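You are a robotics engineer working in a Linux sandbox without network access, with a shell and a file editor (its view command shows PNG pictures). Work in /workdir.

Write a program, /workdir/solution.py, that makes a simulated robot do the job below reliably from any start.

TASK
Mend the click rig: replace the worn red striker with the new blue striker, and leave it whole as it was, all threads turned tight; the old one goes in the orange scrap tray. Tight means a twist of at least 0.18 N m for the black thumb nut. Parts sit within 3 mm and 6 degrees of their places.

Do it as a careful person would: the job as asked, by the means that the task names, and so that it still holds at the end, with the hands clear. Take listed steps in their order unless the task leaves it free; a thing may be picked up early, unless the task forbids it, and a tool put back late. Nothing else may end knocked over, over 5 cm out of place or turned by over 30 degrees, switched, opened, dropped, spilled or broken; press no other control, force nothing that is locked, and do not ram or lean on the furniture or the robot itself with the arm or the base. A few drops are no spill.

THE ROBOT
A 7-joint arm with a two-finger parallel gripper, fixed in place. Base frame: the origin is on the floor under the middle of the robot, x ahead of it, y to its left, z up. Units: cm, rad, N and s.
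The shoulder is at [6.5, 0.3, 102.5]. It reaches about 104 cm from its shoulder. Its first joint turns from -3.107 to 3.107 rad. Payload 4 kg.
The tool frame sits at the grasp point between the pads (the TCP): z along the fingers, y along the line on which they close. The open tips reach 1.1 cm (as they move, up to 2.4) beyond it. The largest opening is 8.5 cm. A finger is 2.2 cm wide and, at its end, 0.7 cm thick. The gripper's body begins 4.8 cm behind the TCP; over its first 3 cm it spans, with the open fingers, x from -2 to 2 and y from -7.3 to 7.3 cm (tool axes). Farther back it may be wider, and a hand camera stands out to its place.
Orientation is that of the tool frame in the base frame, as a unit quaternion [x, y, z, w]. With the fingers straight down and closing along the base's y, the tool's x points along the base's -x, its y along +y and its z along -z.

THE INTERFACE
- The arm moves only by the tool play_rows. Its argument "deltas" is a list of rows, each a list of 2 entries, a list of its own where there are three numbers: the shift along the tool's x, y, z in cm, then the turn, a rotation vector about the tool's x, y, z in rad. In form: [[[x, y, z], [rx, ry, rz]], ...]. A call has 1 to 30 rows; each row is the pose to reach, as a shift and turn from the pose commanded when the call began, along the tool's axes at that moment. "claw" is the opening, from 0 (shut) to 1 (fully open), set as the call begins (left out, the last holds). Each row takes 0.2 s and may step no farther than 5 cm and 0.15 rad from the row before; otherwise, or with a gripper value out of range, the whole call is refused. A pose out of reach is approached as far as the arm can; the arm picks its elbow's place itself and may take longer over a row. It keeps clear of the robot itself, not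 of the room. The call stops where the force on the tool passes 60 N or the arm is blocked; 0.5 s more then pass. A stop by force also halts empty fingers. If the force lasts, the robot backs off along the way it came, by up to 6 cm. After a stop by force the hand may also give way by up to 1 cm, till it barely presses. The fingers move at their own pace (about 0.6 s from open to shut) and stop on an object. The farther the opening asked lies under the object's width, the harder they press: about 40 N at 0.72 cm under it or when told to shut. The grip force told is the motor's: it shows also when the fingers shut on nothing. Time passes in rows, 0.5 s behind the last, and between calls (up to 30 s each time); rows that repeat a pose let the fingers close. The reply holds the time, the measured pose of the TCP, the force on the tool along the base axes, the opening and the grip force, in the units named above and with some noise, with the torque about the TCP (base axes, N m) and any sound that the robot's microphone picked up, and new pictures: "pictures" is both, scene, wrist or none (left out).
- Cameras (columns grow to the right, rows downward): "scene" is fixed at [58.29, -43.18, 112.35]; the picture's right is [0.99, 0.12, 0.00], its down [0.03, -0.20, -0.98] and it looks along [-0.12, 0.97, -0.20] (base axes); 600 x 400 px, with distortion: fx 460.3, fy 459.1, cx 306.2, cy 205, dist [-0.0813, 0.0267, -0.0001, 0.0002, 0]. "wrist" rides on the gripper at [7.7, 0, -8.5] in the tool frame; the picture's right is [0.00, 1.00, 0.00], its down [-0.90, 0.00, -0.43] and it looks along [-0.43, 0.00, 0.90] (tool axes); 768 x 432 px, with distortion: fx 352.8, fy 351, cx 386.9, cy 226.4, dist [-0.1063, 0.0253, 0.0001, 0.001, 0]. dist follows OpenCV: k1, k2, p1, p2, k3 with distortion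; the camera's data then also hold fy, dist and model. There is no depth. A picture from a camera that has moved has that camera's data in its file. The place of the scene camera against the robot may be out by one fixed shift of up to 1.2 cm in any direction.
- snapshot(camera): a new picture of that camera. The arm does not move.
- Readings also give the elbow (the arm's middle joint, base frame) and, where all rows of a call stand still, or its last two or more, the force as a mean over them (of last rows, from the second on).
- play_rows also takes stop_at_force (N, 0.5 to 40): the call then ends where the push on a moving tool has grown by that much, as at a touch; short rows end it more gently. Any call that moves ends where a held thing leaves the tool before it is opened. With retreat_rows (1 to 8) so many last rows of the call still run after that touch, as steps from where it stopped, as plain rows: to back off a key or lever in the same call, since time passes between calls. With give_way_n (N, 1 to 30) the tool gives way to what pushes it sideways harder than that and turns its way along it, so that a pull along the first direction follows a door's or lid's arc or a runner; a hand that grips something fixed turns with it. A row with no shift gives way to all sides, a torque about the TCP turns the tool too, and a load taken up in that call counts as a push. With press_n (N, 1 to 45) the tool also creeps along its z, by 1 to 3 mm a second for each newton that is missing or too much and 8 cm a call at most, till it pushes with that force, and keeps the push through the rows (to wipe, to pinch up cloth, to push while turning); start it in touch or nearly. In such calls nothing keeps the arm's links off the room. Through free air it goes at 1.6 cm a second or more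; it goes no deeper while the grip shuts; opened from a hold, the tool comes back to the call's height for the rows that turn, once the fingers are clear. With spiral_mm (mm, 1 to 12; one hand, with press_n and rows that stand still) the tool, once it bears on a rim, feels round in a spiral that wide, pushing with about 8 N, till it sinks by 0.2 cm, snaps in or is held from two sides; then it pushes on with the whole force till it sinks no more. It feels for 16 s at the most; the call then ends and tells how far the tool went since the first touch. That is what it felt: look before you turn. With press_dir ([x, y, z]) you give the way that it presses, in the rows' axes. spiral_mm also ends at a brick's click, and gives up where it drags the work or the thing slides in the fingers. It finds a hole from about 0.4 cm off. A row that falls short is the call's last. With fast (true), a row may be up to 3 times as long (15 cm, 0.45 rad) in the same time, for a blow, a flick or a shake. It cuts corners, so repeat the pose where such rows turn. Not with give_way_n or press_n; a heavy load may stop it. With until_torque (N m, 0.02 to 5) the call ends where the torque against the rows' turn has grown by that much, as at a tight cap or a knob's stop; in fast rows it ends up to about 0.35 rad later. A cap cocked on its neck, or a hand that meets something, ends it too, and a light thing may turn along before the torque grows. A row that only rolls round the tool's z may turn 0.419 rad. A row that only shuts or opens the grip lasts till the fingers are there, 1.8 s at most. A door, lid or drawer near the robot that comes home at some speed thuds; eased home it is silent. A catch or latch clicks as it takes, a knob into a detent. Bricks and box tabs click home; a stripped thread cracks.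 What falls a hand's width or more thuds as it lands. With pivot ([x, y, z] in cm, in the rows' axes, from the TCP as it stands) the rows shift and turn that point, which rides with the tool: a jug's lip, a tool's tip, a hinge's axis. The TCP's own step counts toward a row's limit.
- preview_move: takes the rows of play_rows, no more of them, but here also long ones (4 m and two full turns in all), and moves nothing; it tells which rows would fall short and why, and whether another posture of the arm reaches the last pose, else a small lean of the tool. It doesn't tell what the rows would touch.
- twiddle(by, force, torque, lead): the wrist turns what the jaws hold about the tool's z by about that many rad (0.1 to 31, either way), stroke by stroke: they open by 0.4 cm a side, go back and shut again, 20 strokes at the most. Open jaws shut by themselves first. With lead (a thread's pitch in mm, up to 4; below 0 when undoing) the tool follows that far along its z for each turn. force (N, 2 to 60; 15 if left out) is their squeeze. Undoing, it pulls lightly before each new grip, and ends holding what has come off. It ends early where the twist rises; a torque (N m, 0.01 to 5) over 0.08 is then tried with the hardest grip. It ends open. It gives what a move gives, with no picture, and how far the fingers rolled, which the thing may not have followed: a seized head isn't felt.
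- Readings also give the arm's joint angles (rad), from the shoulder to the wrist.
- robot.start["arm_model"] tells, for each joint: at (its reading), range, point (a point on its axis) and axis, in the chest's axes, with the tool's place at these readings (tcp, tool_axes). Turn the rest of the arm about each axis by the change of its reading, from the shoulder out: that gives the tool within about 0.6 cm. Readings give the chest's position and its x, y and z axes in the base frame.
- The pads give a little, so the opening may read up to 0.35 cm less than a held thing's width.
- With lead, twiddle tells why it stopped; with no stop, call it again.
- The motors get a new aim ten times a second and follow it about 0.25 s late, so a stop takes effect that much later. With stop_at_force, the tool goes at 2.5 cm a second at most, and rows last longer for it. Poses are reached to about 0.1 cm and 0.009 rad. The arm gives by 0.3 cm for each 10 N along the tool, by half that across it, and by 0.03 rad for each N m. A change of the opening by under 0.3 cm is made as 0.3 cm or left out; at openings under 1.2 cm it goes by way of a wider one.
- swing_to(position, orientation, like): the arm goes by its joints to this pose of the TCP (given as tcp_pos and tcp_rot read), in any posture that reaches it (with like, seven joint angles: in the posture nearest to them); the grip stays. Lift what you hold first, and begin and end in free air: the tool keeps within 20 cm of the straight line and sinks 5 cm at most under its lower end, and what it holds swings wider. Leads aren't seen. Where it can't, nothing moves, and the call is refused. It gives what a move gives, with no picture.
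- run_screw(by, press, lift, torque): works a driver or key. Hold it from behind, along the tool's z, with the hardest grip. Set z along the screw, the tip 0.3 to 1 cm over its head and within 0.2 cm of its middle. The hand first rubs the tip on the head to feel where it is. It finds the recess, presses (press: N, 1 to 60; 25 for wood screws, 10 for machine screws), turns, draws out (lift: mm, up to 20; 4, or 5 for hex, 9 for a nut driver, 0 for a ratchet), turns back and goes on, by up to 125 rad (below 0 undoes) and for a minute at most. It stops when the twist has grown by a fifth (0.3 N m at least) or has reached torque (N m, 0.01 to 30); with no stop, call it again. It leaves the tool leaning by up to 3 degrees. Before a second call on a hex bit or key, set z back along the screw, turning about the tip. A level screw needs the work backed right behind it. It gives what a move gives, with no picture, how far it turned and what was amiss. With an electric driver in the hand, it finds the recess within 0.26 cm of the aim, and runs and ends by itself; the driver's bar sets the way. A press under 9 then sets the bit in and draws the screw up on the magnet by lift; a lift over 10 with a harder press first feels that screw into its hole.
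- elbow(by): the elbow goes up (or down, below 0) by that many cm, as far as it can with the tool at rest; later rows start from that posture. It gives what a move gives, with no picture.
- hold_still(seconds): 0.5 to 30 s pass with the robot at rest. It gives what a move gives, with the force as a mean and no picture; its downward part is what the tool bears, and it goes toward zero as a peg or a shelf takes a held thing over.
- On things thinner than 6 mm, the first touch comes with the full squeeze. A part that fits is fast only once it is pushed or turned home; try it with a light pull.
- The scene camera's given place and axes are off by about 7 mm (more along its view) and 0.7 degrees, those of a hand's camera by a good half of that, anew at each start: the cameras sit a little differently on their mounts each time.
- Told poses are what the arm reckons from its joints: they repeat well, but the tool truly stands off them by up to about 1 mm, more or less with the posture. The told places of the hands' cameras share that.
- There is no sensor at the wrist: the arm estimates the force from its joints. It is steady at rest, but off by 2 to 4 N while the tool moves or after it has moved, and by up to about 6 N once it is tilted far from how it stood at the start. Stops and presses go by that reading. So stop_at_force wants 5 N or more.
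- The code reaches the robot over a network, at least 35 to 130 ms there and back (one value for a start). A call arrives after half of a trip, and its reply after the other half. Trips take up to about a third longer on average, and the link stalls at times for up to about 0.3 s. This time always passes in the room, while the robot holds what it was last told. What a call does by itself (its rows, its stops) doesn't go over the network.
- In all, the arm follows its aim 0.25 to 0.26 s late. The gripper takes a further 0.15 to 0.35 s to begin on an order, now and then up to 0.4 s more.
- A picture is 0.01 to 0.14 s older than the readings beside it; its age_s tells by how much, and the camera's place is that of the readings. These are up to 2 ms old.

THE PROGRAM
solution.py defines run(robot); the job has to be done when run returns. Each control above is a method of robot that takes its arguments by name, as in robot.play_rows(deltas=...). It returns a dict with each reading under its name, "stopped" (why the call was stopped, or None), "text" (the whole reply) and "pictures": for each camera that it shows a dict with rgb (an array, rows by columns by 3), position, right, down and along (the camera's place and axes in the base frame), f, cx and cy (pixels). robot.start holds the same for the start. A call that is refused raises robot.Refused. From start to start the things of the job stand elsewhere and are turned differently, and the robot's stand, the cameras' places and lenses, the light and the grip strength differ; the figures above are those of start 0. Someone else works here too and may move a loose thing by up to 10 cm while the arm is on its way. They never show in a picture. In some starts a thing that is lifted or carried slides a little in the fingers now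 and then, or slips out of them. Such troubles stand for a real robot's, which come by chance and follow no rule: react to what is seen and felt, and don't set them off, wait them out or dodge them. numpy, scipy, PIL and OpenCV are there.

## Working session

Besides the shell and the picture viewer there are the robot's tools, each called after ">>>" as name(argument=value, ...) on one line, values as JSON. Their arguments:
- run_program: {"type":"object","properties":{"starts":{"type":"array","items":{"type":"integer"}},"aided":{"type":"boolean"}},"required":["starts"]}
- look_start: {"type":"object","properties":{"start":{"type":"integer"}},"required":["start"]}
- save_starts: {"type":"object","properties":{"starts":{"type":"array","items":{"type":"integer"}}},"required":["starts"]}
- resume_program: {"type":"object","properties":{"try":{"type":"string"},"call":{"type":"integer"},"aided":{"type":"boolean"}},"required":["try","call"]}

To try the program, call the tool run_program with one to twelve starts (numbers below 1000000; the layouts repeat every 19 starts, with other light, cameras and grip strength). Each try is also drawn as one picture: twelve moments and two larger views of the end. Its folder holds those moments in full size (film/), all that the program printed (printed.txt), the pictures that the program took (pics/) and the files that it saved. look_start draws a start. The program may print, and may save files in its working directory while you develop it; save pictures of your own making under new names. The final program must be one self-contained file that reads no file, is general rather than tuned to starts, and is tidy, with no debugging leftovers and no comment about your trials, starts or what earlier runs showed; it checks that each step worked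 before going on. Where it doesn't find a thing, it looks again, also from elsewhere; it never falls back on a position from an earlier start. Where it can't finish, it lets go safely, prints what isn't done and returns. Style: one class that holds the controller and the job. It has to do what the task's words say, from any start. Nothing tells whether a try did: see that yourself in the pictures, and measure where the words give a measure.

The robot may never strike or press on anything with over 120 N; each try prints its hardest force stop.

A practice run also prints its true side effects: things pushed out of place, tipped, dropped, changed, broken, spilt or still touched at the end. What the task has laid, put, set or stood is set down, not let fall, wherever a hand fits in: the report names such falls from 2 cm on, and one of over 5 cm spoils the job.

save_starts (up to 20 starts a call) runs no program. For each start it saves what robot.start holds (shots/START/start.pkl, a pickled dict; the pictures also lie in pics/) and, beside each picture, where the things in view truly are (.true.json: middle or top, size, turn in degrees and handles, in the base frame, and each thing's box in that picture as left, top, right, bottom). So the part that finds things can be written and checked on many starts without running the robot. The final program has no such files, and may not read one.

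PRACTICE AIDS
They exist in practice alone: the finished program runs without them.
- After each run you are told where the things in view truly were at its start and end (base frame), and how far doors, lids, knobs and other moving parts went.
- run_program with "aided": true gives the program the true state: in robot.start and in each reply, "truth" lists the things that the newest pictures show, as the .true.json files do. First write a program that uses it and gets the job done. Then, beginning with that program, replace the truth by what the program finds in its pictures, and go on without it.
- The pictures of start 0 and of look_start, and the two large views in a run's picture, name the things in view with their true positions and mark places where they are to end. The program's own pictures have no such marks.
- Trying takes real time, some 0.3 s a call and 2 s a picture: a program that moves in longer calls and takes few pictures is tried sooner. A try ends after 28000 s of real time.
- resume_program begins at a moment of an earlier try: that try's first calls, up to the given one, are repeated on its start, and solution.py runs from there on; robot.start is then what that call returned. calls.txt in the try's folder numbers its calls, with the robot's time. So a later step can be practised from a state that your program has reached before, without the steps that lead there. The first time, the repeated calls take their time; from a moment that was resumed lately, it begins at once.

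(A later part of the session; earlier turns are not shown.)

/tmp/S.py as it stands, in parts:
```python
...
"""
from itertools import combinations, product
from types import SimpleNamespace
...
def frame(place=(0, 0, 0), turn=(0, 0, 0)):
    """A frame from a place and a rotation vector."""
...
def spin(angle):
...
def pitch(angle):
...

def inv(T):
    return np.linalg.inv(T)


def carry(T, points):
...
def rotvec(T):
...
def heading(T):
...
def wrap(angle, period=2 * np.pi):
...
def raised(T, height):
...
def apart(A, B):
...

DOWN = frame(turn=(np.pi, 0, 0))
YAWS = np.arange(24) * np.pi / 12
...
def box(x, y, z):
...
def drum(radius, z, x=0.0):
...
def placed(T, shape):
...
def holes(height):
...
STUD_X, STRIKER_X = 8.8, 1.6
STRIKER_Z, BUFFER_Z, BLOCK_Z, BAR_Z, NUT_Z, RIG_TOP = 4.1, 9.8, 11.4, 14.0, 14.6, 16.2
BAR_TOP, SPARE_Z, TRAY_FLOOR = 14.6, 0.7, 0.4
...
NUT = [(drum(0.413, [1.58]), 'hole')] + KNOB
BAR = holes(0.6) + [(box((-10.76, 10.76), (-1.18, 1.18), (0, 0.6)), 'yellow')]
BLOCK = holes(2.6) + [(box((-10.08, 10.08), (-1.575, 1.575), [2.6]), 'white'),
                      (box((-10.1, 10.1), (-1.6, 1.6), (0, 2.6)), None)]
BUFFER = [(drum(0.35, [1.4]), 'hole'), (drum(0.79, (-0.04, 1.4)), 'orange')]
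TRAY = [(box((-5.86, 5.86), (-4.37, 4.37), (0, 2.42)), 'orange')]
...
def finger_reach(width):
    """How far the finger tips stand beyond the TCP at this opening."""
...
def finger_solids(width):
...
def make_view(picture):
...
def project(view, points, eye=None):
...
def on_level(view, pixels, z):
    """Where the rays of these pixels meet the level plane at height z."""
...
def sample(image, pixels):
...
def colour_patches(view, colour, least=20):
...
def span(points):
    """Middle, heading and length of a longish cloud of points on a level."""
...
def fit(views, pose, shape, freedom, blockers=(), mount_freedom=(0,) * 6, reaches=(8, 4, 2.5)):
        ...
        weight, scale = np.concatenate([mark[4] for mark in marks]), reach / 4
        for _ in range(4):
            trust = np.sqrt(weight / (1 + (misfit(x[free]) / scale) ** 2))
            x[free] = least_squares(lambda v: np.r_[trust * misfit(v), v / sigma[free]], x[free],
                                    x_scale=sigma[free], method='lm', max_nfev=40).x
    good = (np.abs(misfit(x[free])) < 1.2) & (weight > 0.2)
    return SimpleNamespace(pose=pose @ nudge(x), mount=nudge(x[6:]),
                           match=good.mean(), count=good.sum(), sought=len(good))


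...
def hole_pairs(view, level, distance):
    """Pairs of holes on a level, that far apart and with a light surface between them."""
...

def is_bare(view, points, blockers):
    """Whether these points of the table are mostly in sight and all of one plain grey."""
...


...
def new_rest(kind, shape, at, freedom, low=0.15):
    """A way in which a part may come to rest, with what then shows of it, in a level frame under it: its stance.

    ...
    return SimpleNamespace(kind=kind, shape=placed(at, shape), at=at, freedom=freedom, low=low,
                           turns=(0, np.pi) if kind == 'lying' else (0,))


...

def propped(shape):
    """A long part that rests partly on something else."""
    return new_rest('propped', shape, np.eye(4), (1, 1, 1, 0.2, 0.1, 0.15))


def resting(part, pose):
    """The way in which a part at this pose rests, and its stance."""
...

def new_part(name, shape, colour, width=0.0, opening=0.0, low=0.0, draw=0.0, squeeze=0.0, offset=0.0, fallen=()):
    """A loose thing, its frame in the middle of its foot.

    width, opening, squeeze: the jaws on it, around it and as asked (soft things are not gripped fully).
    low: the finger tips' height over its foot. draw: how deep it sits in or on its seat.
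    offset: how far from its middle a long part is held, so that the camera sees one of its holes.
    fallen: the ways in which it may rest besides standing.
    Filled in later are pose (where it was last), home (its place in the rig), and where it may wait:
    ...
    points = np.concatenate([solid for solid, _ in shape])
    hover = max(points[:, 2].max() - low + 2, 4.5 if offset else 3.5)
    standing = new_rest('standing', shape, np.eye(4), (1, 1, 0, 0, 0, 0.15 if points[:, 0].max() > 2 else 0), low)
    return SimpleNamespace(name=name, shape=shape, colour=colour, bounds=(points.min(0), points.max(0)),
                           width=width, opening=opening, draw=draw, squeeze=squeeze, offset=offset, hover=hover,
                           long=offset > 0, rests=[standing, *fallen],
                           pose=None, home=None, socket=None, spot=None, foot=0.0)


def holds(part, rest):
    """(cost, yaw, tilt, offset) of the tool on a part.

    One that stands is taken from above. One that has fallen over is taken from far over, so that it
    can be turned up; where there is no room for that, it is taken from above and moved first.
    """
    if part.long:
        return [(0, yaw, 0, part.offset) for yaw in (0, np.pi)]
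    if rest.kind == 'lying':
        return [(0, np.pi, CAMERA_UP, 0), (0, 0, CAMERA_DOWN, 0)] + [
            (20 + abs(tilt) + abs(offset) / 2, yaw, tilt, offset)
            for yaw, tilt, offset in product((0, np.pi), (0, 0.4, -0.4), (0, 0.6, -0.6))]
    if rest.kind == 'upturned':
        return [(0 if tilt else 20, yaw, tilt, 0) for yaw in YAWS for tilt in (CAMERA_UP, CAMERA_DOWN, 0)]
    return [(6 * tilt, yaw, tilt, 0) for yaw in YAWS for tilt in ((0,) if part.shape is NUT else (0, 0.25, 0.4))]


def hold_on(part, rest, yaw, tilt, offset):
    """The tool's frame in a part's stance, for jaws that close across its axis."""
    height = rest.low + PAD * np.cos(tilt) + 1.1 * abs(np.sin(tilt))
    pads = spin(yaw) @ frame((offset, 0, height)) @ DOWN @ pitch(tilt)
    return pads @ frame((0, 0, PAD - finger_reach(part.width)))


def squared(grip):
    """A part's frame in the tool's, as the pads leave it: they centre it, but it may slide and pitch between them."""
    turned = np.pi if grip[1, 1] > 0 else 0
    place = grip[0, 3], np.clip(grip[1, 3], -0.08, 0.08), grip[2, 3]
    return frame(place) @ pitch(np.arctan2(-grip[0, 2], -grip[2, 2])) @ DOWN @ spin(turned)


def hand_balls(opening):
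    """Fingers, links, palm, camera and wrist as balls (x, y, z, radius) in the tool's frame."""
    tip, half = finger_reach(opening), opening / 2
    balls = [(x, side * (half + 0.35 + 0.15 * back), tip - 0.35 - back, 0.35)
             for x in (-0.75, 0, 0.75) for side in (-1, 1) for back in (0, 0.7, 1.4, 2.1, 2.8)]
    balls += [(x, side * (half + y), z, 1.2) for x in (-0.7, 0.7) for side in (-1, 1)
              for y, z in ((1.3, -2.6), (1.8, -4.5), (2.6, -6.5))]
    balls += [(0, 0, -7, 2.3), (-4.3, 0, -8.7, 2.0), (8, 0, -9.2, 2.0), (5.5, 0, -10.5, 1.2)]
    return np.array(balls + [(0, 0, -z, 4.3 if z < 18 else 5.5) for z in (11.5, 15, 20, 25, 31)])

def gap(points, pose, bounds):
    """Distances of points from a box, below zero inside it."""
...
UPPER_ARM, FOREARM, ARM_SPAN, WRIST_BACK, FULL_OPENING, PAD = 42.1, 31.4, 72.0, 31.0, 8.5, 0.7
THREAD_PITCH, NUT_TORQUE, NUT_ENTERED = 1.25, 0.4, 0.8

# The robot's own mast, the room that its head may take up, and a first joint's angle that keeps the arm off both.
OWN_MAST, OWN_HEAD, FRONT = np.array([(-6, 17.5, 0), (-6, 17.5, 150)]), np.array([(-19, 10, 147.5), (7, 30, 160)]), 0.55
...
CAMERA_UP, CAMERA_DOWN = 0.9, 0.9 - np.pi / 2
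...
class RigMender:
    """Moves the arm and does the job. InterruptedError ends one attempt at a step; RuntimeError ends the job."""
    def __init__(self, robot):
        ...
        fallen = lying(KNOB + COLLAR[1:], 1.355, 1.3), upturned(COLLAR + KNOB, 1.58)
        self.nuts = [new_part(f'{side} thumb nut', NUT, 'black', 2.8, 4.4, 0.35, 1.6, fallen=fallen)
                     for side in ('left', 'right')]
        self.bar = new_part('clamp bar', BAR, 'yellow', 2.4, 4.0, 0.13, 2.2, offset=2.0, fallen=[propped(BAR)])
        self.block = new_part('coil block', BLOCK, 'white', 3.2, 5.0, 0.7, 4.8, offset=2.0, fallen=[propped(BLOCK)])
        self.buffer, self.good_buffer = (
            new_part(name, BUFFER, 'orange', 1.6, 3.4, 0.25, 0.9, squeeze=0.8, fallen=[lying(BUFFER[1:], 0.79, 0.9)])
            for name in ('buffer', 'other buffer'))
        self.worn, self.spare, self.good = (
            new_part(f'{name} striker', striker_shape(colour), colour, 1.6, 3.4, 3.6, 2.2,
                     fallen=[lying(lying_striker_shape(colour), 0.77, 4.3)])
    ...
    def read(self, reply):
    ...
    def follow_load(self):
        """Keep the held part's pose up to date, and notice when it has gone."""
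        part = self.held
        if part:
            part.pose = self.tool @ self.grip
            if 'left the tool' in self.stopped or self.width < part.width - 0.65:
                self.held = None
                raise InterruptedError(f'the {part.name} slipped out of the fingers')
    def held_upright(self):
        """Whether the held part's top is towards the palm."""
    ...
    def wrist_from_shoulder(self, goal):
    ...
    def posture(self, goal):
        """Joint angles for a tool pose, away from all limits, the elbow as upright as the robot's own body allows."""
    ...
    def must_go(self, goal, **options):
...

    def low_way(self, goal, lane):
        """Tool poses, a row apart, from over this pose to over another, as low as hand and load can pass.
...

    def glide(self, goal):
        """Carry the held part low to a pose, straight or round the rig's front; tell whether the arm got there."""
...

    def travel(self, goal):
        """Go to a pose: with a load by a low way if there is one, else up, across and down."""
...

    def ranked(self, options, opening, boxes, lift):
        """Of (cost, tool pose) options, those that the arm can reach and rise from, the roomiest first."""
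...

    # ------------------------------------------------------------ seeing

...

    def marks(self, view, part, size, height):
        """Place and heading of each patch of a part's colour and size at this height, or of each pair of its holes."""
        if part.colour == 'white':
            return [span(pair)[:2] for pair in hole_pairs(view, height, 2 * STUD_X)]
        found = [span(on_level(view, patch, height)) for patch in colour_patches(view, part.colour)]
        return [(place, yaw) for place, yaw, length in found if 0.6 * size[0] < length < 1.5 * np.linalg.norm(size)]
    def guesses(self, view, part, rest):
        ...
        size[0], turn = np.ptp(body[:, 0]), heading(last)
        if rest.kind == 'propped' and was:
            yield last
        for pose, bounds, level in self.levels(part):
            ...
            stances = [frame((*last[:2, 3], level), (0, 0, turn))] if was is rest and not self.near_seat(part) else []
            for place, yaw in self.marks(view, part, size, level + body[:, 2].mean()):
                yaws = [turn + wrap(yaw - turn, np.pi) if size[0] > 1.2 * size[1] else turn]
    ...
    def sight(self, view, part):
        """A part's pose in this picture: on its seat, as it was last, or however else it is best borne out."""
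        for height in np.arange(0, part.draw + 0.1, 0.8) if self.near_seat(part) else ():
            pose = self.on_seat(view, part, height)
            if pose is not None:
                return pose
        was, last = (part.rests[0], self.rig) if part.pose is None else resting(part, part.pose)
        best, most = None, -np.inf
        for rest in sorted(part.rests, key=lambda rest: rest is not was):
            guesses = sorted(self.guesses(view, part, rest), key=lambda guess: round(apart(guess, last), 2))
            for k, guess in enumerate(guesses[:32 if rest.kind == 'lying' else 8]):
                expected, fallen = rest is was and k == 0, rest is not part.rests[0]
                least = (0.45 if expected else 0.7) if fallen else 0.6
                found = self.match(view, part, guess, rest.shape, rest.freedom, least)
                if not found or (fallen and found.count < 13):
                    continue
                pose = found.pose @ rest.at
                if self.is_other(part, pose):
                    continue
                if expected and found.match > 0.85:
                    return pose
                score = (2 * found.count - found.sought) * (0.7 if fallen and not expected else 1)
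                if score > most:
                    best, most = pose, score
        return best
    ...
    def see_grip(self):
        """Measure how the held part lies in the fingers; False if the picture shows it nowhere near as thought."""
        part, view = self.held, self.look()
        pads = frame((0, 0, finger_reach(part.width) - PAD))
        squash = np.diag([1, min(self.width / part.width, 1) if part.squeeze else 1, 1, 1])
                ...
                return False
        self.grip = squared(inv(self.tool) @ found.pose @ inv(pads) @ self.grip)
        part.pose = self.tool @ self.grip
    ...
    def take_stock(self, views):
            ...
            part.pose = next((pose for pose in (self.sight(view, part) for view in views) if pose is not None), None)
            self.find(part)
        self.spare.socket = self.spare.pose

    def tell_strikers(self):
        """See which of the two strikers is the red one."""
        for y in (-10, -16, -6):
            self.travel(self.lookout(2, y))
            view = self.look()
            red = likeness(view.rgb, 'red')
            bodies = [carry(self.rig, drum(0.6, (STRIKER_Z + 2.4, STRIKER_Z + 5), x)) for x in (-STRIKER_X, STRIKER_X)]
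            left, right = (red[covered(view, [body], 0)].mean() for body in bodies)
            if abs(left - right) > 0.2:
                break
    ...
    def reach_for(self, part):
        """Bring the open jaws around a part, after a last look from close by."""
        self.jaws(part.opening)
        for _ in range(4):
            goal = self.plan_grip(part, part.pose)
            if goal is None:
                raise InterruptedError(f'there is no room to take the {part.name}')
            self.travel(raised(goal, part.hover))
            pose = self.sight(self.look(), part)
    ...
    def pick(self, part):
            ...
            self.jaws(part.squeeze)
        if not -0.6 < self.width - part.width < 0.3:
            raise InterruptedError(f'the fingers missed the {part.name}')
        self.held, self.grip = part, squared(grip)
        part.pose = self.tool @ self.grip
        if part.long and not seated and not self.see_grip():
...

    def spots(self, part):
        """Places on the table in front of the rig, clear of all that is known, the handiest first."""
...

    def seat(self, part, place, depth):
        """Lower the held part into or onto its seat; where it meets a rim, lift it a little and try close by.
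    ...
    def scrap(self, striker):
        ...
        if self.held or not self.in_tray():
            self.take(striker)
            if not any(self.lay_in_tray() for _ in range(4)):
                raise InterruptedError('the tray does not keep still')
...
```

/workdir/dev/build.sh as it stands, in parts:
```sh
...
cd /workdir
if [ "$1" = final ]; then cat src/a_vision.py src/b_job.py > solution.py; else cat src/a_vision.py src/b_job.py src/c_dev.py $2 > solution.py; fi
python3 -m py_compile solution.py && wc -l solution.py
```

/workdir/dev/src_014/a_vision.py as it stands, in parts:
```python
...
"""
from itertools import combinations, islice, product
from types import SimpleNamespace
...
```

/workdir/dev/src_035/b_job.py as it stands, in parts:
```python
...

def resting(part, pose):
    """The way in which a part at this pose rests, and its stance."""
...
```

```bash
cd /workdir && cp dev/final_034.py solution.py && python3 - <<'E'
import sys; sys.path[:0]=['dev','/tmp']
import pickle
from S import *
out=pickle.load(open('runs/036_start803/views.pkl','rb')); exec(open('dev/cal803.txt').read())
for r,tool,w in out[:3]:
    v=make_view(r['pictures']['wrist']); v.eye=v.told@MOUNT0
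    T=frame((26.1,46.5,75),(0,0,np.radians(-16)))
    for p in colour_patches(v,'orange',60):
        q=carry(inv(T),on_level(v,p,78.2))
        if np.abs(q.mean(0)[:2]).max()<4: print(q.min(0).round(2),q.max(0).round(2),v.rgb[p[:,1],p[:,0]].mean(0).round())
E
python3 - <<'E'
def sub(s,old,new,n=1):
    assert s.count(old)==n,(s.count(old),old); return s.replace(old,new)
p='src/a_vision.py'; s=open(p).read()
s=sub(s,'from itertools import combinations, product','from itertools import combinations, islice, product')
s=sub(s,'''def inv(T):''','''def roll(angle):
    return frame(turn=(angle, 0, 0))


def inv(T):''')
s=sub(s,"DOWN = frame(turn=(np.pi, 0, 0))","DOWN = roll(np.pi)")
s=sub(s,'''BUFFER = [(drum(0.35''','''BLOCK_SIDE = [(box((x - 1.2, x + 1.2), [1.6], (0.3, 2.3)), 'orange') for x in (-STRIKER_X, STRIKER_X)] + [
    (box((-10.08, 10.08), [1.6], (0.025, 2.575)), 'white'), BLOCK[-1]]
BUFFER = [(drum(0.35''')
s=sub(s,'''def is_bare(''','''def coil_pairs(view, level):
    """Pairs of copper patches on a level, as far apart as the coils that show in the block's sides."""
    spots = [on_level(view, patch, level).mean(0) for patch in colour_patches(view, 'orange', 60)]
    return [np.array(pair) for pair in combinations(spots, 2) if abs(np.linalg.norm(pair[0] - pair[1]) - 3.2) < 0.5]


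def disc_contrast(view, pose):
    """How much the two steel discs stand out from the top of a coil block at this pose."""
    inner, outer = (np.array([sample(view.rgb, project(view, carry(pose, drum(radius, [2.6], x))))
                              for x in (-STRIKER_X, STRIKER_X)]) for radius in (0.85, 1.42))
    return np.linalg.norm(np.median(inner - outer, axis=1), axis=1).max()


def is_bare(''')
open(p,'w').write(s)

p='src/b_job.py'; s=open(p).read()
s=sub(s,"turns=(0, np.pi) if kind == 'lying' else (0,))","turns=(0, np.pi) if kind in ('lying', 'aside') else (0,))")
s=sub(s,'''def propped(shape):
    """A long part that rests partly on something else."""
    return new_rest('propped', shape, np.eye(4), (1, 1, 1, 0.2, 0.1, 0.15))
''','''PROPPED = (1, 1, 1, 0.2, 0.1, 0.15)
FLIP = frame((0, 0, 2.6)) @ DOWN

# A long part may rest partly on something else, and the coil block also on its side or on its top.
BAR_RESTS = [new_rest('propped', BAR, np.eye(4), PROPPED)]
BLOCK_RESTS = [new_rest('propped', BLOCK, np.eye(4), PROPPED),
               new_rest('aside', BLOCK_SIDE, frame((0, 1.3, 1.6)) @ roll(np.pi / 2), PROPPED, low=1.9),
               new_rest('upturned', placed(FLIP, BLOCK), FLIP, PROPPED, low=1.5)]
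''')
s=sub(s,'''def new_part(name, shape, colour, width=0.0, opening=0.0, low=0.0, draw=0.0, squeeze=0.0, offset=0.0, fallen=()):
    """A loose thing, its frame in the middle of its foot.

    width, opening, squeeze: the jaws on it, around it and as asked (soft things are not gripped fully).
    low: the finger tips' height over its foot. draw: how deep it sits in or on its seat.
    offset: how far from its middle a long part is held, so that the camera sees one of its holes.
''','''def new_part(name, shape, colour, width=0.0, play=0.0, low=0.0, draw=0.0, squeeze=0.0, long=False, fallen=()):
    """A loose thing, its frame in the middle of its foot.

    width, play, squeeze: the jaws on it, how much wider they open, and as asked (soft things are not gripped fully).
    low: the finger tips' height over its foot. draw: how deep it sits in or on its seat.
''')
s=sub(s,"4.5 if offset else 3.5","4.5 if long else 3.5")
s=sub(s,'''                           width=width, opening=opening, draw=draw, squeeze=squeeze, offset=offset, hover=hover,
                           long=offset > 0, rests=[standing, *fallen],
                           pose=None, home=None, socket=None, spot=None, foot=0.0)
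''','''                           width=width, play=play, draw=draw, squeeze=squeeze, hover=hover, long=long,
                           rests=[standing, *fallen], pose=None, home=None, socket=None, spot=None, foot=0.0)
''')
a=s.index('def holds(part, rest):'); b=s.index('def hand_balls(opening):')
s=s[:a]+'''def holds(part, rest):
    """(cost, yaw, tilt, x, y) of the tool on a part.

    One that stands is taken from above, a long one off its middle, so that the camera sees one of its holes.
    One that has fallen over is taken from far over, so that it can be turned up; where there is no room
    for that, it is taken from above, if need be by its ends, and moved first.
    """
    if part.long:
        return [(cost, yaw, 0, x * np.cos(yaw), 0) for cost, x in ((0, 2), (10, 4.5)) for yaw in (0, np.pi)]
    if rest.kind == 'lying':
        middle, shifts = rest.at[0, 3] + part.bounds[1][2] / 2, (0, 0.6, -0.6)
        return ([(0, np.pi, CAMERA_UP, 0, 0), (0, 0, CAMERA_DOWN, 0, 0)]
                + [(20 + abs(tilt) + abs(x) / 2, yaw, tilt, x, 0)
                   for yaw, tilt, x in product((0, np.pi), (0, 0.4, -0.4), shifts)]
                + [(23 + abs(y) / 2, yaw, 0, middle, y) for yaw, y in product((np.pi / 2, -np.pi / 2), shifts)])
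    if rest.kind == 'upturned':
        return [(0 if tilt else 20, yaw, tilt, 0, 0) for yaw in YAWS for tilt in (CAMERA_UP, CAMERA_DOWN, 0)]
    return [(6 * tilt, yaw, tilt, 0, 0) for yaw in YAWS for tilt in ((0,) if part.shape is NUT else (0, 0.25, 0.4))]


def endwise(grip):
    """Whether the pads bear on the foot and the top of a part with this frame in the tool's."""
    return abs(grip[1, 2]) > 0.7


def breadth(part, grip):
    return part.bounds[1][2] if endwise(grip) else part.width


def jaws_around(part, grip):
    return breadth(part, grip) + part.play


def hold_on(part, rest, yaw, tilt, x, y):
    """The tool's frame in a part's stance."""
    height = rest.low + PAD * np.cos(tilt) + 1.1 * abs(np.sin(tilt))
    pads = frame((x, y, height), (0, 0, yaw)) @ DOWN @ pitch(tilt)
    return pads @ frame((0, 0, PAD - finger_reach(breadth(part, inv(pads) @ rest.at))))


def squared(part, grip):
    """A part's frame in the tool's, as the pads leave it: they centre it, but it may slide and pitch between them."""
    if endwise(grip):
        middle = frame((0, 0, breadth(part, grip) / 2)) @ roll(np.pi / 2)
        return squared(part, grip @ middle) @ inv(middle)
    turned = np.pi if grip[1, 1] > 0 else 0
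    place = grip[0, 3], np.clip(grip[1, 3], -0.08, 0.08), grip[2, 3]
    return frame(place) @ pitch(np.arctan2(-grip[0, 2], -grip[2, 2])) @ DOWN @ spin(turned)


'''+s[b:]
s=sub(s,"'black', 2.8, 4.4, 0.35","'black', 2.8, 1.6, 0.35")
s=sub(s,"2.4, 4.0, 0.13, 2.2, offset=2.0, fallen=[propped(BAR)])","2.4, 1.6, 0.13, 2.2, long=True, fallen=BAR_RESTS)")
s=sub(s,"3.2, 5.0, 0.7, 4.8, offset=2.0, fallen=[propped(BLOCK)])","3.2, 1.8, 0.7, 4.8, long=True, fallen=BLOCK_RESTS)")
s=sub(s,"'orange', 1.6, 3.4, 0.25","'orange', 1.6, 1.8, 0.25")
s=sub(s,"colour, 1.6, 3.4, 3.6","colour, 1.6, 1.8, 3.6")
s=sub(s,"self.width < part.width - 0.65","self.width < breadth(part, self.grip) - 0.65")
s=sub(s,"THREAD_PITCH, NUT_TORQUE, NUT_ENTERED = 1.25, 0.4, 0.8\n","THREAD_PITCH, NUT_TORQUE, NUT_ENTERED = 1.25, 0.4, 0.8\nTABLE_FRONT, DISCS_SHOW = -22.0, 8.0\n")
s=sub(s,"    def low_way(self, goal, lane):","    def hump(self, goal, lane):")
a=s.index('    def glide(self, goal):'); b=s.index('    def travel(self, goal):')
s=s[:a]+'''    def rows_to(self, poses):
        return [[(inv(self.aim) @ pose)[:3, 3].tolist(), rotvec(inv(self.aim) @ pose).tolist()] for pose in poses]

    def low_way(self, goal):
        """The lower of the ways straight to a pose and round the rig's front; None if the arm cannot follow it."""
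        way = min((self.hump(goal, lane) for lane in (np.inf, -7.5)),
                  key=lambda way: sum(pose[2, 3] - self.rig[2, 3] for pose in way))
        rows = self.rows_to(way[:-1:len(way) // 30 + 1] + way[-1:])
        return None if 'would fall short' in self.robot.preview_move(deltas=rows) else way

    def glide(self, goal):
        """Carry the held part low to a pose; tell whether the arm got there."""
        way = self.low_way(goal)
        if not way:
            return False
        if apart(way[0], self.aim) > 0.3:
            self.must_go(way[0], step=2.0, rest=0)
        for leg in (way[k:k + 29] for k in range(1, len(way), 29)):
            self.read(self.robot.play_rows(deltas=self.rows_to(leg + leg[-1:])))
            self.aim = self.tool if self.stopped else leg[-1]
            self.follow_load()
            if self.stopped:
                return False
        return apart(goal, self.aim) < 0.01 or self.line(goal, step=2.0)

'''+s[b:]
a=s.index('    def ranked(self, options'); b=s.index('    # ------------------------------------------------------------ seeing')
s=s[:a]+'''    def ranked(self, options, boxes, lift):
        """Of (cost, tool pose, opening) options, the poses that the arm can reach and rise from, the roomiest first."""
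        free = []
        for cost, goal, opening in options:
            balls = hand_balls(opening)
            points = carry(goal, balls[:, :3])
            room = np.array([(gap(points, pose, bounds) - balls[:, 3]).min() for pose, bounds in boxes])
            if room.min() > -0.15:
                free.append((cost + (np.maximum(1 - room, 0) ** 2).sum(), len(free), goal))
        for _, _, goal in sorted(free):
            if all(self.posture(pose) is not None for pose in (goal, raised(goal, lift), self.over(goal))):
                yield goal

    def handiest(self, goals, lift, most=6):
        """The first of these tool poses to which the load can be carried low, or else the very first; or None."""
        tried = []
        for goal in islice(goals, most):
            if self.low_way(raised(goal, lift)):
                return goal
            tried.append(goal)
        return tried[0] if tried else None

    def twist(self, goal):
        """The cost of turning the camera away from along the rig, and of a long turn of the wrist with a load."""
        if self.held and not self.held_upright():
            return 0.5 * np.linalg.norm(rotvec(inv(self.aim) @ goal))
        wrist = self.wrist_from_shoulder(goal)
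        turn = abs(wrap(heading(goal) - np.arctan2(wrist[1], wrist[0])) - self.joints[6]) if self.held else 0
        return 0.15 * abs(wrap(heading(goal) - heading(self.rig))) + 0.2 * max(turn - 1, 0)

    def plan_grip(self, part, pose):
        """The tool's pose for taking a part that rests at this pose, or None."""
        rest, stance = resting(part, pose)
        goals = [(cost, stance @ hold_on(part, rest, *hold)) for cost, *hold in holds(part, rest)]
        options = [(cost + self.twist(goal), goal, jaws_around(part, inv(goal) @ pose)) for cost, goal in goals]
        return next(self.ranked(options, self.obstacles(part), max(part.hover, part.draw + 1)), None)

    def plan_place(self, part, stance, rest):
        """The held part's pose as it rests at a stance, a round one turned so that the hand has room; or None.

        Leaning fingers may touch down a little before the part. One that is not yet standing is
        laid so that a leaning hand can take it again.
        """
        def will_do(goal):
            if rest is part.rests[0]:
                return True
            again = self.plan_grip(part, goal @ self.grip)
            return again is not None and again[2, 2] > -0.9

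        early = 0.0 if self.held_upright() else 0.5
        goals = [raised(stance, early) @ spin(yaw) @ rest.at @ spin(turn) @ inv(self.grip)
                 for yaw in (YAWS[:1] if part.long else YAWS) for turn in rest.turns]
        options = [(self.twist(goal), goal, jaws_around(part, self.grip)) for goal in goals]
        goals = (raised(goal, -early) for goal in self.ranked(options, self.obstacles(part), part.draw + 1))
        goal = self.handiest(filter(will_do, goals), 3.5)
        return None if goal is None else goal @ self.grip

    def plan_scrap(self):
        """Tool poses that put the held striker's tip on the tray's floor while it leans far over or lies."""
        options, leans = [], (0.7, 0.9, 1.05) if self.held_upright() else (np.pi / 2,)
        for yaw, lean, turn in product(YAWS, leans, (0, np.pi)):
            pose = self.tray.pose @ spin(yaw) @ frame((3, 0, TRAY_FLOOR + 0.25)) @ pitch(-lean) @ spin(turn)
            options.append((np.sin(yaw) ** 2 - 3 * lean, pose @ inv(self.grip), jaws_around(self.worn, self.grip)))
        return self.ranked(options, self.obstacles(self.worn, self.tray), 4)

'''+s[b:]
s=sub(s,'''    def marks(self, view, part, size, height):
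        """Place and heading of each patch of a part's colour and size at this height, or of each pair of its holes."""
        if part.colour == 'white':
            return [span(pair)[:2] for pair in hole_pairs(view, height, 2 * STUD_X)]
''','''    def marks(self, view, part, rest, size, height):
        """Place and heading of each patch of a part's colour and size at this height, or of its holes or coils."""
        if part is self.block:
            pairs = coil_pairs(view, height) if rest.kind == 'aside' else hole_pairs(view, height, 2 * STUD_X)
            return [span(pair)[:2] for pair in pairs]
''')
s=sub(s,"self.marks(view, part, size, level","self.marks(view, part, rest, size, level")
s=sub(s,"        if rest.kind == 'propped' and was:\n","        if rest.freedom is PROPPED and was:\n")
s=sub(s,'''        """A part's pose in this picture: on its seat, as it was last, or however else it is best borne out."""
''','''        """A part's pose in this picture: on its seat, as it was last, or however else it is best borne out.

        A long part's outline is the same upside down, so it is taken to be the same way up as it was.
        """
''')
s=sub(s,'''        best, most = None, -np.inf
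        for rest in sorted(part.rests, key=lambda rest: rest is not was):
''','''        rests = [rest for rest in part.rests if not part.long or rest.at[2, 2] * was.at[2, 2] > -0.5]
        best, most = None, -np.inf
        for rest in sorted(rests, key=lambda rest: rest is not was):
''')
s=sub(s,'''            if pose is not None:
                part.pose = pose
                return
        raise RuntimeError(f'the {part.name} is nowhere to be seen')
''','''            if pose is not None:
                part.pose = pose
                self.overview.hand += [carry(pose, solid) for solid, _ in part.shape]
                return
        raise RuntimeError(f'the {part.name} is nowhere to be seen')

    def tell_top(self):
        """Unless the coil block plainly stands upright, look at which of two opposite faces bears the discs."""
        def discs(pose):
            face = inv(self.rig) @ pose @ frame((0, 0, 10))
            yaw = np.arctan2(face[1, 2], face[0, 2]) if face[2, 2] < 0.5 else np.pi / 2
            if face[2, 2] < -0.5 or not self.cross_to(self.lookout(*face[:2, 3], yaw, 22.7)):
                return DISCS_SHOW
            self.read(self.robot.hold_still(seconds=0.5))
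            return disc_contrast(self.look(), pose)

        pose = self.block.pose
        if pose[2, 2] < 0.5 or disc_contrast(self.overview, pose) < DISCS_SHOW:
            self.block.pose = max(pose, pose @ FLIP, key=discs)
''')
s=sub(s,'''        part, view = self.held, self.look()
        pads =''','''        part = self.held
        if endwise(self.grip) or (part.long and not self.held_upright()):
            return True
        view = self.look()
        pads =''')
s=sub(s,"self.grip = squared(inv(self.tool) @ found.pose","self.grip = squared(part, inv(self.tool) @ found.pose")
s=sub(s,'''        self.jaws(part.opening)
        for _ in range(4):
            goal = self.plan_grip(part, part.pose)
            if goal is None:
                raise InterruptedError(f'there is no room to take the {part.name}')
''','''        for _ in range(4):
            goal = self.plan_grip(part, part.pose)
            if goal is None:
                raise InterruptedError(f'there is no room to take the {part.name}')
            self.jaws(jaws_around(part, inv(goal) @ part.pose))
''')
s=sub(s,'''        if not -0.6 < self.width - part.width < 0.3:
            raise InterruptedError(f'the fingers missed the {part.name}')
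        self.held, self.grip = part, squared(grip)
''','''        if not -0.6 < self.width - breadth(part, grip) < 0.3:
            self.jaws(jaws_around(part, grip))
            raise InterruptedError(f'the fingers missed the {part.name}')
        self.held, self.grip = part, squared(part, grip)
''')
s=sub(s,"        self.jaws(part.opening)\n        self.must_go(raised(self.aim, part.hover)","        self.jaws(jaws_around(part, self.grip))\n        self.must_go(raised(self.aim, part.hover)")
a=s.index('    def spots(self, part):'); b=s.index('    def seat(self, part, place, depth):')
s=s[:a]+'''    def spots(self, part, yaws=(0,)):
        """Places on the table in front of the rig, clear of all that is known: the part's own first, or the nearest."""
        low, high = part.bounds
        plan = box(np.linspace(low[0], high[0], 9), (low[1], high[1]), [0.5])
        boxes = self.obstacles(part)[1:]
        near = part.spot if self.held_upright() else ((inv(self.rig) @ part.pose)[0, 3], -11.5)
        for x, y, yaw in sorted(product(range(-24, 25, 3), (-11.5, -15, -18.5), yaws),
                                key=lambda p: np.hypot(p[0] - near[0], p[1] - near[1])):
            pose = frame((x, y, 0), (0, 0, yaw))
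            room = min(gap(carry(self.rig @ pose, plan), *entry).min() for entry in boxes)
            if room > 3.5 and carry(pose, plan)[:, 1].min() > TABLE_FRONT:
                yield self.rig @ pose

    def looks_bare(self, part, spot, pose=None):
        """Whether a spot is bare: seen from just above, or before the part was taken if it or the hand hides too much."""
        low, high = part.bounds
        patch = carry(spot, box(np.arange(low[0] - 1.5, high[0] + 1.5, 0.3),
                                np.arange(low[1] - 2, high[1] + 2, 0.3), [0]))
        if part.long or not self.held_upright():
            return is_bare(self.overview, patch, [])
        self.travel(raised(pose, 3.5) @ inv(self.grip))
        return is_bare(self.look(), patch, [carry(part.pose, solid) for solid, _ in part.shape])

    def free_place(self, part):
        """A pose on the table for the held part, as upright as the grip allows; if possible bare, and by a low way."""
        for rest in part.rests if part.socket is None else part.rests[1:]:
            poses = []
            for spot in self.spots(part):
                pose = self.plan_place(part, spot, rest) if len(poses) < 12 else None
                if pose is not None:
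                    poses.append(pose)
                    if self.low_way(raised(pose, 3.5) @ inv(self.grip)) and self.looks_bare(part, spot, pose):
                        return pose
            if poses:
                return poses[0]
        raise InterruptedError(f'there is no free place for the {part.name}')

    def set_down(self, part, pose):
        """Lower the held part by feel to this pose on the table."""
        self.travel(raised(pose, 3.5) @ inv(self.grip))
        self.see_grip()
        self.must_go(raised(pose, 1.5) @ inv(self.grip), step=0.4, rest=0, stop_at_force=10)
        if not self.feel(raised(pose, -1.5) @ inv(self.grip)):
            raise InterruptedError(f'the table is not felt under the {part.name}')
        part.pose = pose

    def tip_over(self, part):
        """Set a long part on an edge, just past its balance, and let it settle a quarter turn nearer to upright."""
        corners = carry(self.grip, box(*np.transpose(part.bounds)))
        across, deep = np.ptp(corners[:, 1:], axis=0)
        side, lean = -np.sign(self.grip[1, 2]) if endwise(self.grip) else 1, np.arctan2(across, deep) + 0.13
        edge = frame((corners[:, 0].mean(), side * across / 2, corners[:, 2].max()))
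        options = []
        for spot in self.spots(part, YAWS):
            goal = spot @ DOWN @ frame((0, -side * deep / 2, 0)) @ roll(side * lean) @ inv(edge)
            cost = self.twist(goal) + apart(goal, self.aim) / 20 + (0 if self.looks_bare(part, spot) else 2)
            options.append((cost, goal, across + 0.6))
        goal = self.handiest(self.ranked(options, self.obstacles(part), 3.5), 3.5, 20)
        if goal is None:
            raise InterruptedError(f'there is no room to turn the {part.name} over')
        self.set_down(part, goal @ self.grip)
        self.held, part.pose = None, goal @ edge @ roll(side * (np.pi / 2 - lean)) @ inv(edge) @ self.grip
        self.jaws(across + 0.6)
        self.must_go(self.aim @ frame((0, 0, -5)), step=0.4)

    def park(self, part):
        """Set the held part down in its socket, or on the table."""
        if part.long and not self.held_upright():
            return self.tip_over(part)
        if part.socket is not None and self.plan_place(part, part.socket, part.rests[0]) is not None:
            self.seat(part, part.socket, part.draw)
        else:
            self.set_down(part, self.free_place(part))
        self.release()

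'''+s[b:]
s=sub(s,'''            self.find(part)
            self.pick(part)

    def fetch(self, part):
        """Take a part from above; one that has fallen over is first stood up, a quarter turn at a time."""
        for _ in range(6):
            self.take(part)
            if self.held_upright():
                return
''','''            self.find(part)
            if part is self.block and not self.near_seat(part):
                self.tell_top()
            self.pick(part)

    def fetch(self, part, upright=True):
        """Take a part across its sides and, if so asked, upright: it is then stood up, a quarter turn at a time."""
        for _ in range(6):
            self.take(part)
            if self.held_upright() if upright else not endwise(self.grip):
                return
''')
s=sub(s,"            self.take(striker)\n","            self.fetch(striker, upright=False)\n")
open(p,'w').write(s)
E
dev/build.sh final; cp solution.py /tmp/S.py; cp dev/final_034.py solution.py; awk 'length>120{print FILENAME": "FNR}' src/a_vision.py src/b_job.py; grep -n 'part.opening\|\.offset' src/b_job.py; python3 -m pyflakes /tmp/S.py
```

```text
[ 0.38 -0.82  3.2 ] [2.5  0.71 3.2 ] [156.  91.  56.]
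[-2.8  -0.78  3.2 ] [-0.7   0.73  3.2 ] [155.  90.  56.]
[-2.79 -0.77  3.2 ] [-0.67  0.76  3.2 ] [147.  86.  53.]
[ 0.4  -0.78  3.2 ] [2.51 0.75 3.2 ] [149.  87.  55.]
[-2.8  -0.84  3.2 ] [-0.63  0.75  3.2 ] [144.  84.  51.]
[ 0.39 -0.85  3.2 ] [2.55 0.73 3.2 ] [150.  88.  54.]
1474 solution.py
src/b_job.py: 851
python3.13: No module named pyflakes
```

```bash
cd /workdir && python3 - <<'E'
def sub(s,old,new,n=1):
    assert s.count(old)==n,(s.count(old),old); return s.replace(old,new)
p='src/a_vision.py'; s=open(p).read()
s=sub(s,"box((x - 1.2, x + 1.2), [1.6], (0.3, 2.3))","box((x - 1.1, x + 1.1), [1.6], (0.5, 2.1))")
open(p,'w').write(s)
p='src/b_job.py'; s=open(p).read()
s=sub(s,'"""Whether a spot is bare: seen from just above, or before the part was taken if it or the hand hides too much."""','"""Whether a spot is bare: seen from just above or, if part or hand hide too much, before it was taken."""')
open(p,'w').write(s)
E
cat > dev/mk.sh <<'E'
#!/bin/bash
cd /workdir; cat src/a_vision.py src/b_job.py > /tmp/S.py; python3 -m py_compile /tmp/S.py; awk 'length>120{print FILENAME": "FNR}' src/a_vision.py src/b_job.py
E
chmod +x dev/mk.sh; dev/mk.sh
cat > dev/off.py <<'E'
import sys, pickle, json, glob, time; sys.path[:0]=['/tmp','/workdir/dev']
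from S import *
np.set_printoptions(precision=2,suppress=True,linewidth=200)
def rig_of(n):
    t=json.load(open(glob.glob(f'/workdir/shots/{n}/pics/*scene.true.json')[0])); t=t if isinstance(t,list) else t['things']
    bar=next(x for x in t if 'clamp bar' in x['name']); return frame((*bar['centre'][:2],75),(0,0,np.radians(bar['yaw'])))
def mender(n,rig=None):
    s=pickle.load(open(f'/workdir/shots/{n}/start.pkl','rb'))
    m=RigMender(SimpleNamespace(start=s,preview_move=lambda deltas:{})); m.rig=rig_of(n) if rig is None else rig
    for part, place, spot in ((m.nuts[0], (-STUD_X, 0, NUT_Z), (-24, -11.5)),(m.nuts[1], (STUD_X, 0, NUT_Z), (18, -11.5)),(m.bar, (0, 0, BAR_Z), (0, -18.5)), (m.block, (0, 0, BLOCK_Z), (0, -11.5))):
        part.home=m.rig@frame(place); part.spot=spot; part.pose=m.rig@frame((*spot,0))
    for part, x, z in ((m.spare,-1.6,STRIKER_Z),(m.buffer,-1.6,BUFFER_Z),(m.good,1.6,STRIKER_Z),(m.good_buffer,1.6,BUFFER_Z)):
        part.pose=part.home=m.rig@frame((x,0,z))
    m.buffer.spot=m.worn.spot=m.spare.spot=(-15,-11.5); m.spare.foot=SPARE_Z
    m.tray.pose=m.rig@frame((-26,4,0)); m.spare.socket=m.rig@frame((22,4,SPARE_Z)); m.worn.socket=m.worn.home=m.spare.home
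    return m
E
cat > dev/t14.py <<'E'
from off import *
from cal import load, pics
exec(open('/workdir/dev/cal803.txt').read())
m=mender(5,RIG0); views=[]
for r,tool,w in pickle.load(open('/workdir/runs/036_start803/views.pkl','rb')):
    v=make_view(r['pictures']['wrist']); v.hand=[carry(tool,s) for s in finger_solids(w)]; views.append(v)
views+=[load(f) for f in pics('035_start803')[-14:]]
_m=m.match
def match(*a):
    f=_m(*a); 
    if f: print(f'   m{f.match:.2f} n{f.count}',end='')
    return f
m.match=match
for v in views:
    v.eye=v.told@MOUNT0; m.block.pose=m.rig@frame((0,-11.5,8)); t=time.time()
    p=m.sight(v,m.block)
    if p is None: print(' None',round(time.time()-t,1)); continue
    rest,st=resting(m.block,p); print('',rest.kind,st[:3,3],np.degrees(rotvec(st)),'top',p[:3,2],round(disc_contrast(v,p),1),round(disc_contrast(v,p@FLIP),1),round(time.time()-t,1))
print({n:(rig_of(n)[:2,3].round(1).tolist(),round(np.degrees(heading(rig_of(n))))) for n in range(19)})
E
cd dev && python3 t14.py
```

```text
   m0.94 n156 aside [26.01 46.29 75.32] [ -4.38  -1.3  -16.11] top [-0.28 -0.96  0.07] 1.6 2.4 1.1
   m0.99 n173 aside [25.9  46.3  74.94] [ -4.17   0.15 -16.13] top [-0.28 -0.96  0.07] 11.1 0.7 1.2
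   m0.94 n196 aside [25.9  46.25 75.07] [ -4.66  -0.2  -16.19] top [-0.28 -0.96  0.08] 6.9 2.7 0.7
   m0.98 n186 aside [26.05 46.93 75.05] [  9.34  -1.17 -16.22] top [-0.28 -0.95 -0.16] 15.6 19.7 1.0
   m0.98 n170 aside [25.98 46.71 74.92] [  3.64   0.12 -16.06] top [-0.28 -0.96 -0.06] 64.9 83.3 1.2
   m0.89 n148 aside [25.96 46.74 75.02] [  5.8    0.56 -15.81] top [-0.27 -0.96 -0.1 ] 40.9 8.5 1.0
   m0.99 n179 aside [25.94 46.38 75.01] [ -2.25  -0.04 -16.17] top [-0.28 -0.96  0.04] 48.0 2.0 1.4
   m0.95 n160 aside [25.9  46.29 75.03] [ -4.29   0.6  -16.29] top [-0.28 -0.96  0.08] 3.4 2.6 0.7
   m0.97 n112 aside [26.15 46.36 75.37] [ -3.41  -0.78 -16.06] top [-0.28 -0.96  0.06] 17.9 2.7 0.6
   m0.97 n112 aside [26.14 46.43 75.39] [ -2.77  -0.64 -15.99] top [-0.28 -0.96  0.05] 9.5 3.7 0.7
   m0.98 n151 aside [26.04 46.33 75.45] [ -4.27  -2.09 -15.87] top [-0.27 -0.96  0.07] 22.4 1.7 0.8
   m0.98 n118 aside [26.3  46.4  75.55] [ -0.57  -1.83 -16.3 ] top [-0.28 -0.96  0.01] 3.6 2.9 1.2
   m0.95 n145 aside [26.32 46.43 76.3 ] [  3.71  -6.61 -16.77] top [-0.28 -0.96 -0.08] 19.2 2.3 0.7
   m0.98 n118 aside [26.   46.38 75.1 ] [ -2.87  -0.11 -16.11] top [-0.28 -0.96  0.05] 31.8 3.0 0.9
   m0.97 n152 aside [26.07 46.49 75.33] [ -2.7   -2.29 -15.23] top [-0.26 -0.96  0.04] 55.3 4.6 0.9
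   m0.95 n88 aside [26.32 46.47 75.37] [ -1.82  -0.49 -16.04] top [-0.28 -0.96  0.03] 13.9 3.3 0.6
 None 0.1
   m0.92 n84 aside [26.65 46.35 75.68] [ -1.35  -0.93 -16.04] top [-0.28 -0.96  0.02] 11.5 4.3 0.9
 None 0.1
   m0.96 n93 aside [26.2  46.47 75.28] [ -2.04  -0.43 -16.01] top [-0.28 -0.96  0.03] 7.8 4.3 1.0
 None 0.2
{0: ([53.4, 30.1], -45), 1: ([54.0, -21.5], -90), 2: ([53.4, 30.1], -45), 3: ([64.0, -21.5], -90), 4: ([26.5, 59.0], 0), 5: ([26.5, 59.0], 0), 6: ([53.4, 30.1], -45), 7: ([53.4, 30.1], -45), 8: ([53.4, 30.1], -45), 9: ([53.4, 30.1], -45), 10: ([46.3, 44.2], -45), 11: ([53.4, 30.1], -45), 12: ([49.9, 33.6], -45), 13: ([53.4, 30.1], -45), 14: ([54.0, -11.5], -90), 15: ([53.4, 30.1], -45), 16: ([33.6, -56.9], -135), 17: ([64.0, 26.5], -45), 18: ([26.5, 59.0], 0)}
```

```bash
cd /workdir && python3 - <<'E'
def sub(s,old,new,n=1):
    assert s.count(old)==n,(s.count(old),old); return s.replace(old,new)
p='src/b_job.py'; s=open(p).read()
a=s.index('PROPPED = (1, 1, 1'); b=s.index('def resting(part, pose):')
s=s[:a]+'''def propped(shape, kind='propped', at=np.eye(4), cant=0.2, low=0.15):
    """A long part that may rest partly on something else."""
    return new_rest(kind, shape, at, (1, 1, 1, cant, 0.1, 0.15), low)


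'''+s[b:]
s=sub(s,"if rest.freedom is PROPPED and was:","if part.long and rest is not part.rests[0] and was:")
s=sub(s,"long=True, fallen=BAR_RESTS)","long=True, fallen=[propped(BAR)])")
s=sub(s,"""        self.block = new_part('coil block', BLOCK, 'white', 3.2, 1.8, 0.7, 4.8, long=True, fallen=BLOCK_RESTS)
""","""        fallen = (propped(BLOCK), propped(BLOCK_SIDE, 'aside', frame((0, 1.3, 1.6)) @ roll(np.pi / 2), 0.02, 1.9),
                  propped(placed(FLIP, BLOCK), 'upturned', FLIP, 0.02, 1.5))
        self.block = new_part('coil block', BLOCK, 'white', 3.2, 1.8, 0.7, 4.8, long=True, fallen=fallen)
""")
open(p,'w').write(s)
p='src/a_vision.py'; s=open(p).read()
s=sub(s,"BUFFER = [(drum(0.35","FLIP = frame((0, 0, 2.6)) @ DOWN\nBUFFER = [(drum(0.35")
open(p,'w').write(s)
E
dev/mk.sh; cat > dev/t15.py <<'E'
from off import *
for n in (0,1,3,4,10,12,14,16,17):
  for kind in (2,3):
    for flip in (0,np.pi):
      m=mender(n); b=m.block; rest=b.rests[kind]
      b.pose=m.rig@frame((0,-12,0),(0,0,-0.28+flip))@rest.at
      g=m.plan_grip(b,b.pose)
      if g is None: print(n,rest.kind,'no grip'); continue
      m.held=b; m.grip=squared(b,inv(g)@b.pose); assert np.allclose(m.grip,inv(g)@b.pose,atol=1e-6)
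      m.aim=m.tool=raised(g,1); m.joints=m.posture(m.aim); m.width=breadth(b,m.grip); b.pose=m.tool@m.grip
      m.looks_bare=lambda *a: True
      got={}
      m.set_down=lambda part,pose: got.update(goal=pose@inv(m.grip)); m.jaws=lambda w:0; m.must_go=lambda *a,**k:0
      t=time.time()
      try:
        m.tip_over(b); G=inv(m.rig)@got['goal']; r,st=resting(b,b.pose); st=inv(m.rig)@st
        print(n,rest.kind,'->',r.kind,st[:3,3].round(1),round(np.degrees(heading(st))),'tool z',G[:3,2],'turn',round(np.linalg.norm(rotvec(inv(m.aim)@got['goal'])),1),m.posture(got['goal']),round(time.time()-t,1))
      except InterruptedError as e: print(n,rest.kind,e,round(time.time()-t,1))
E
cd dev && python3 t15.py
```

```text
0 aside there is no room to turn the coil block over 0.5
0 aside there is no room to turn the coil block over 0.6
0 upturned there is no room to turn the coil block over 0.6
0 upturned there is no room to turn the coil block over 0.6
1 aside there is no room to turn the coil block over 0.6
1 aside there is no room to turn the coil block over 0.6
1 upturned -> aside [  3.  -11.5   0. ] 180 tool z [-0.    0.85 -0.52] turn 1.1 [-1.25  1.   -0.    2.38 -2.02  1.11  1.82] 0.6
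1 upturned -> aside [  3.  -11.5   0. ] -180 tool z [ 0.    0.85 -0.52] turn 1.1 [-1.25  1.   -0.    2.38 -2.02  1.11  1.82] 0.6
3 aside there is no room to turn the coil block over 0.6
3 aside there is no room to turn the coil block over 0.6
3 upturned -> aside [  0.  -11.5   0. ] 180 tool z [-0.    0.85 -0.52] turn 1.1 [-0.89  0.99 -0.    2.31 -2.31  1.12  1.71] 0.6
3 upturned -> aside [  0.  -11.5   0. ] -180 tool z [ 0.    0.85 -0.52] turn 1.1 [-0.89  0.99 -0.    2.31 -2.31  1.12  1.71] 0.6
4 aside there is no room to turn the coil block over 0.6
4 aside there is no room to turn the coil block over 0.6
4 upturned -> aside [  3.  -11.5   0. ] -180 tool z [ 0.    0.85 -0.52] turn 1.1 [ 0.66  0.98 -0.    2.24 -2.27  1.07  1.64] 0.6
4 upturned -> aside [  3.  -11.5   0. ] -180 tool z [ 0.    0.85 -0.52] turn 1.1 [ 0.66  0.98  0.    2.24 -2.27  1.07  1.64] 0.7
10 aside there is no room to turn the coil block over 0.5
10 aside there is no room to turn the coil block over 0.5
10 upturned there is no room to turn the coil block over 0.5
10 upturned there is no room to turn the coil block over 0.6
12 aside there is no room to turn the coil block over 0.5
12 aside there is no room to turn the coil block over 0.5
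12 upturned there is no room to turn the coil block over 0.6
12 upturned there is no room to turn the coil block over 0.6
14 aside there is no room to turn the coil block over 0.6
14 aside there is no room to turn the coil block over 0.6
14 upturned there is no room to turn the coil block over 0.6
14 upturned there is no room to turn the coil block over 0.6
16 aside there is no room to turn the coil block over 0.6
16 aside there is no room to turn the coil block over 0.6
16 upturned -> aside [  3.  -11.5   0. ] -180 tool z [ 0.    0.85 -0.52] turn 1.1 [-1.68  0.98  0.    2.22 -2.27  1.06  1.62] 0.6
16 upturned -> aside [  3.  -11.5   0. ] -180 tool z [ 0.    0.85 -0.52] turn 1.1 [-1.68  0.98  0.    2.22 -2.27  1.06  1.62] 0.6
17 aside there is no room to turn the coil block over 0.6
17 aside there is no room to turn the coil block over 0.6
17 upturned -> aside [  3.  -11.5   0. ] 180 tool z [-0.    0.85 -0.52] turn 1.1 [-0.14  0.98  0.    2.18 -2.23  1.03  1.59] 0.6
17 upturned -> aside [  3.  -11.5   0. ] -180 tool z [ 0.    0.85 -0.52] turn 1.1 [-0.14  0.98  0.    2.18 -2.23  1.03  1.59] 0.6
```

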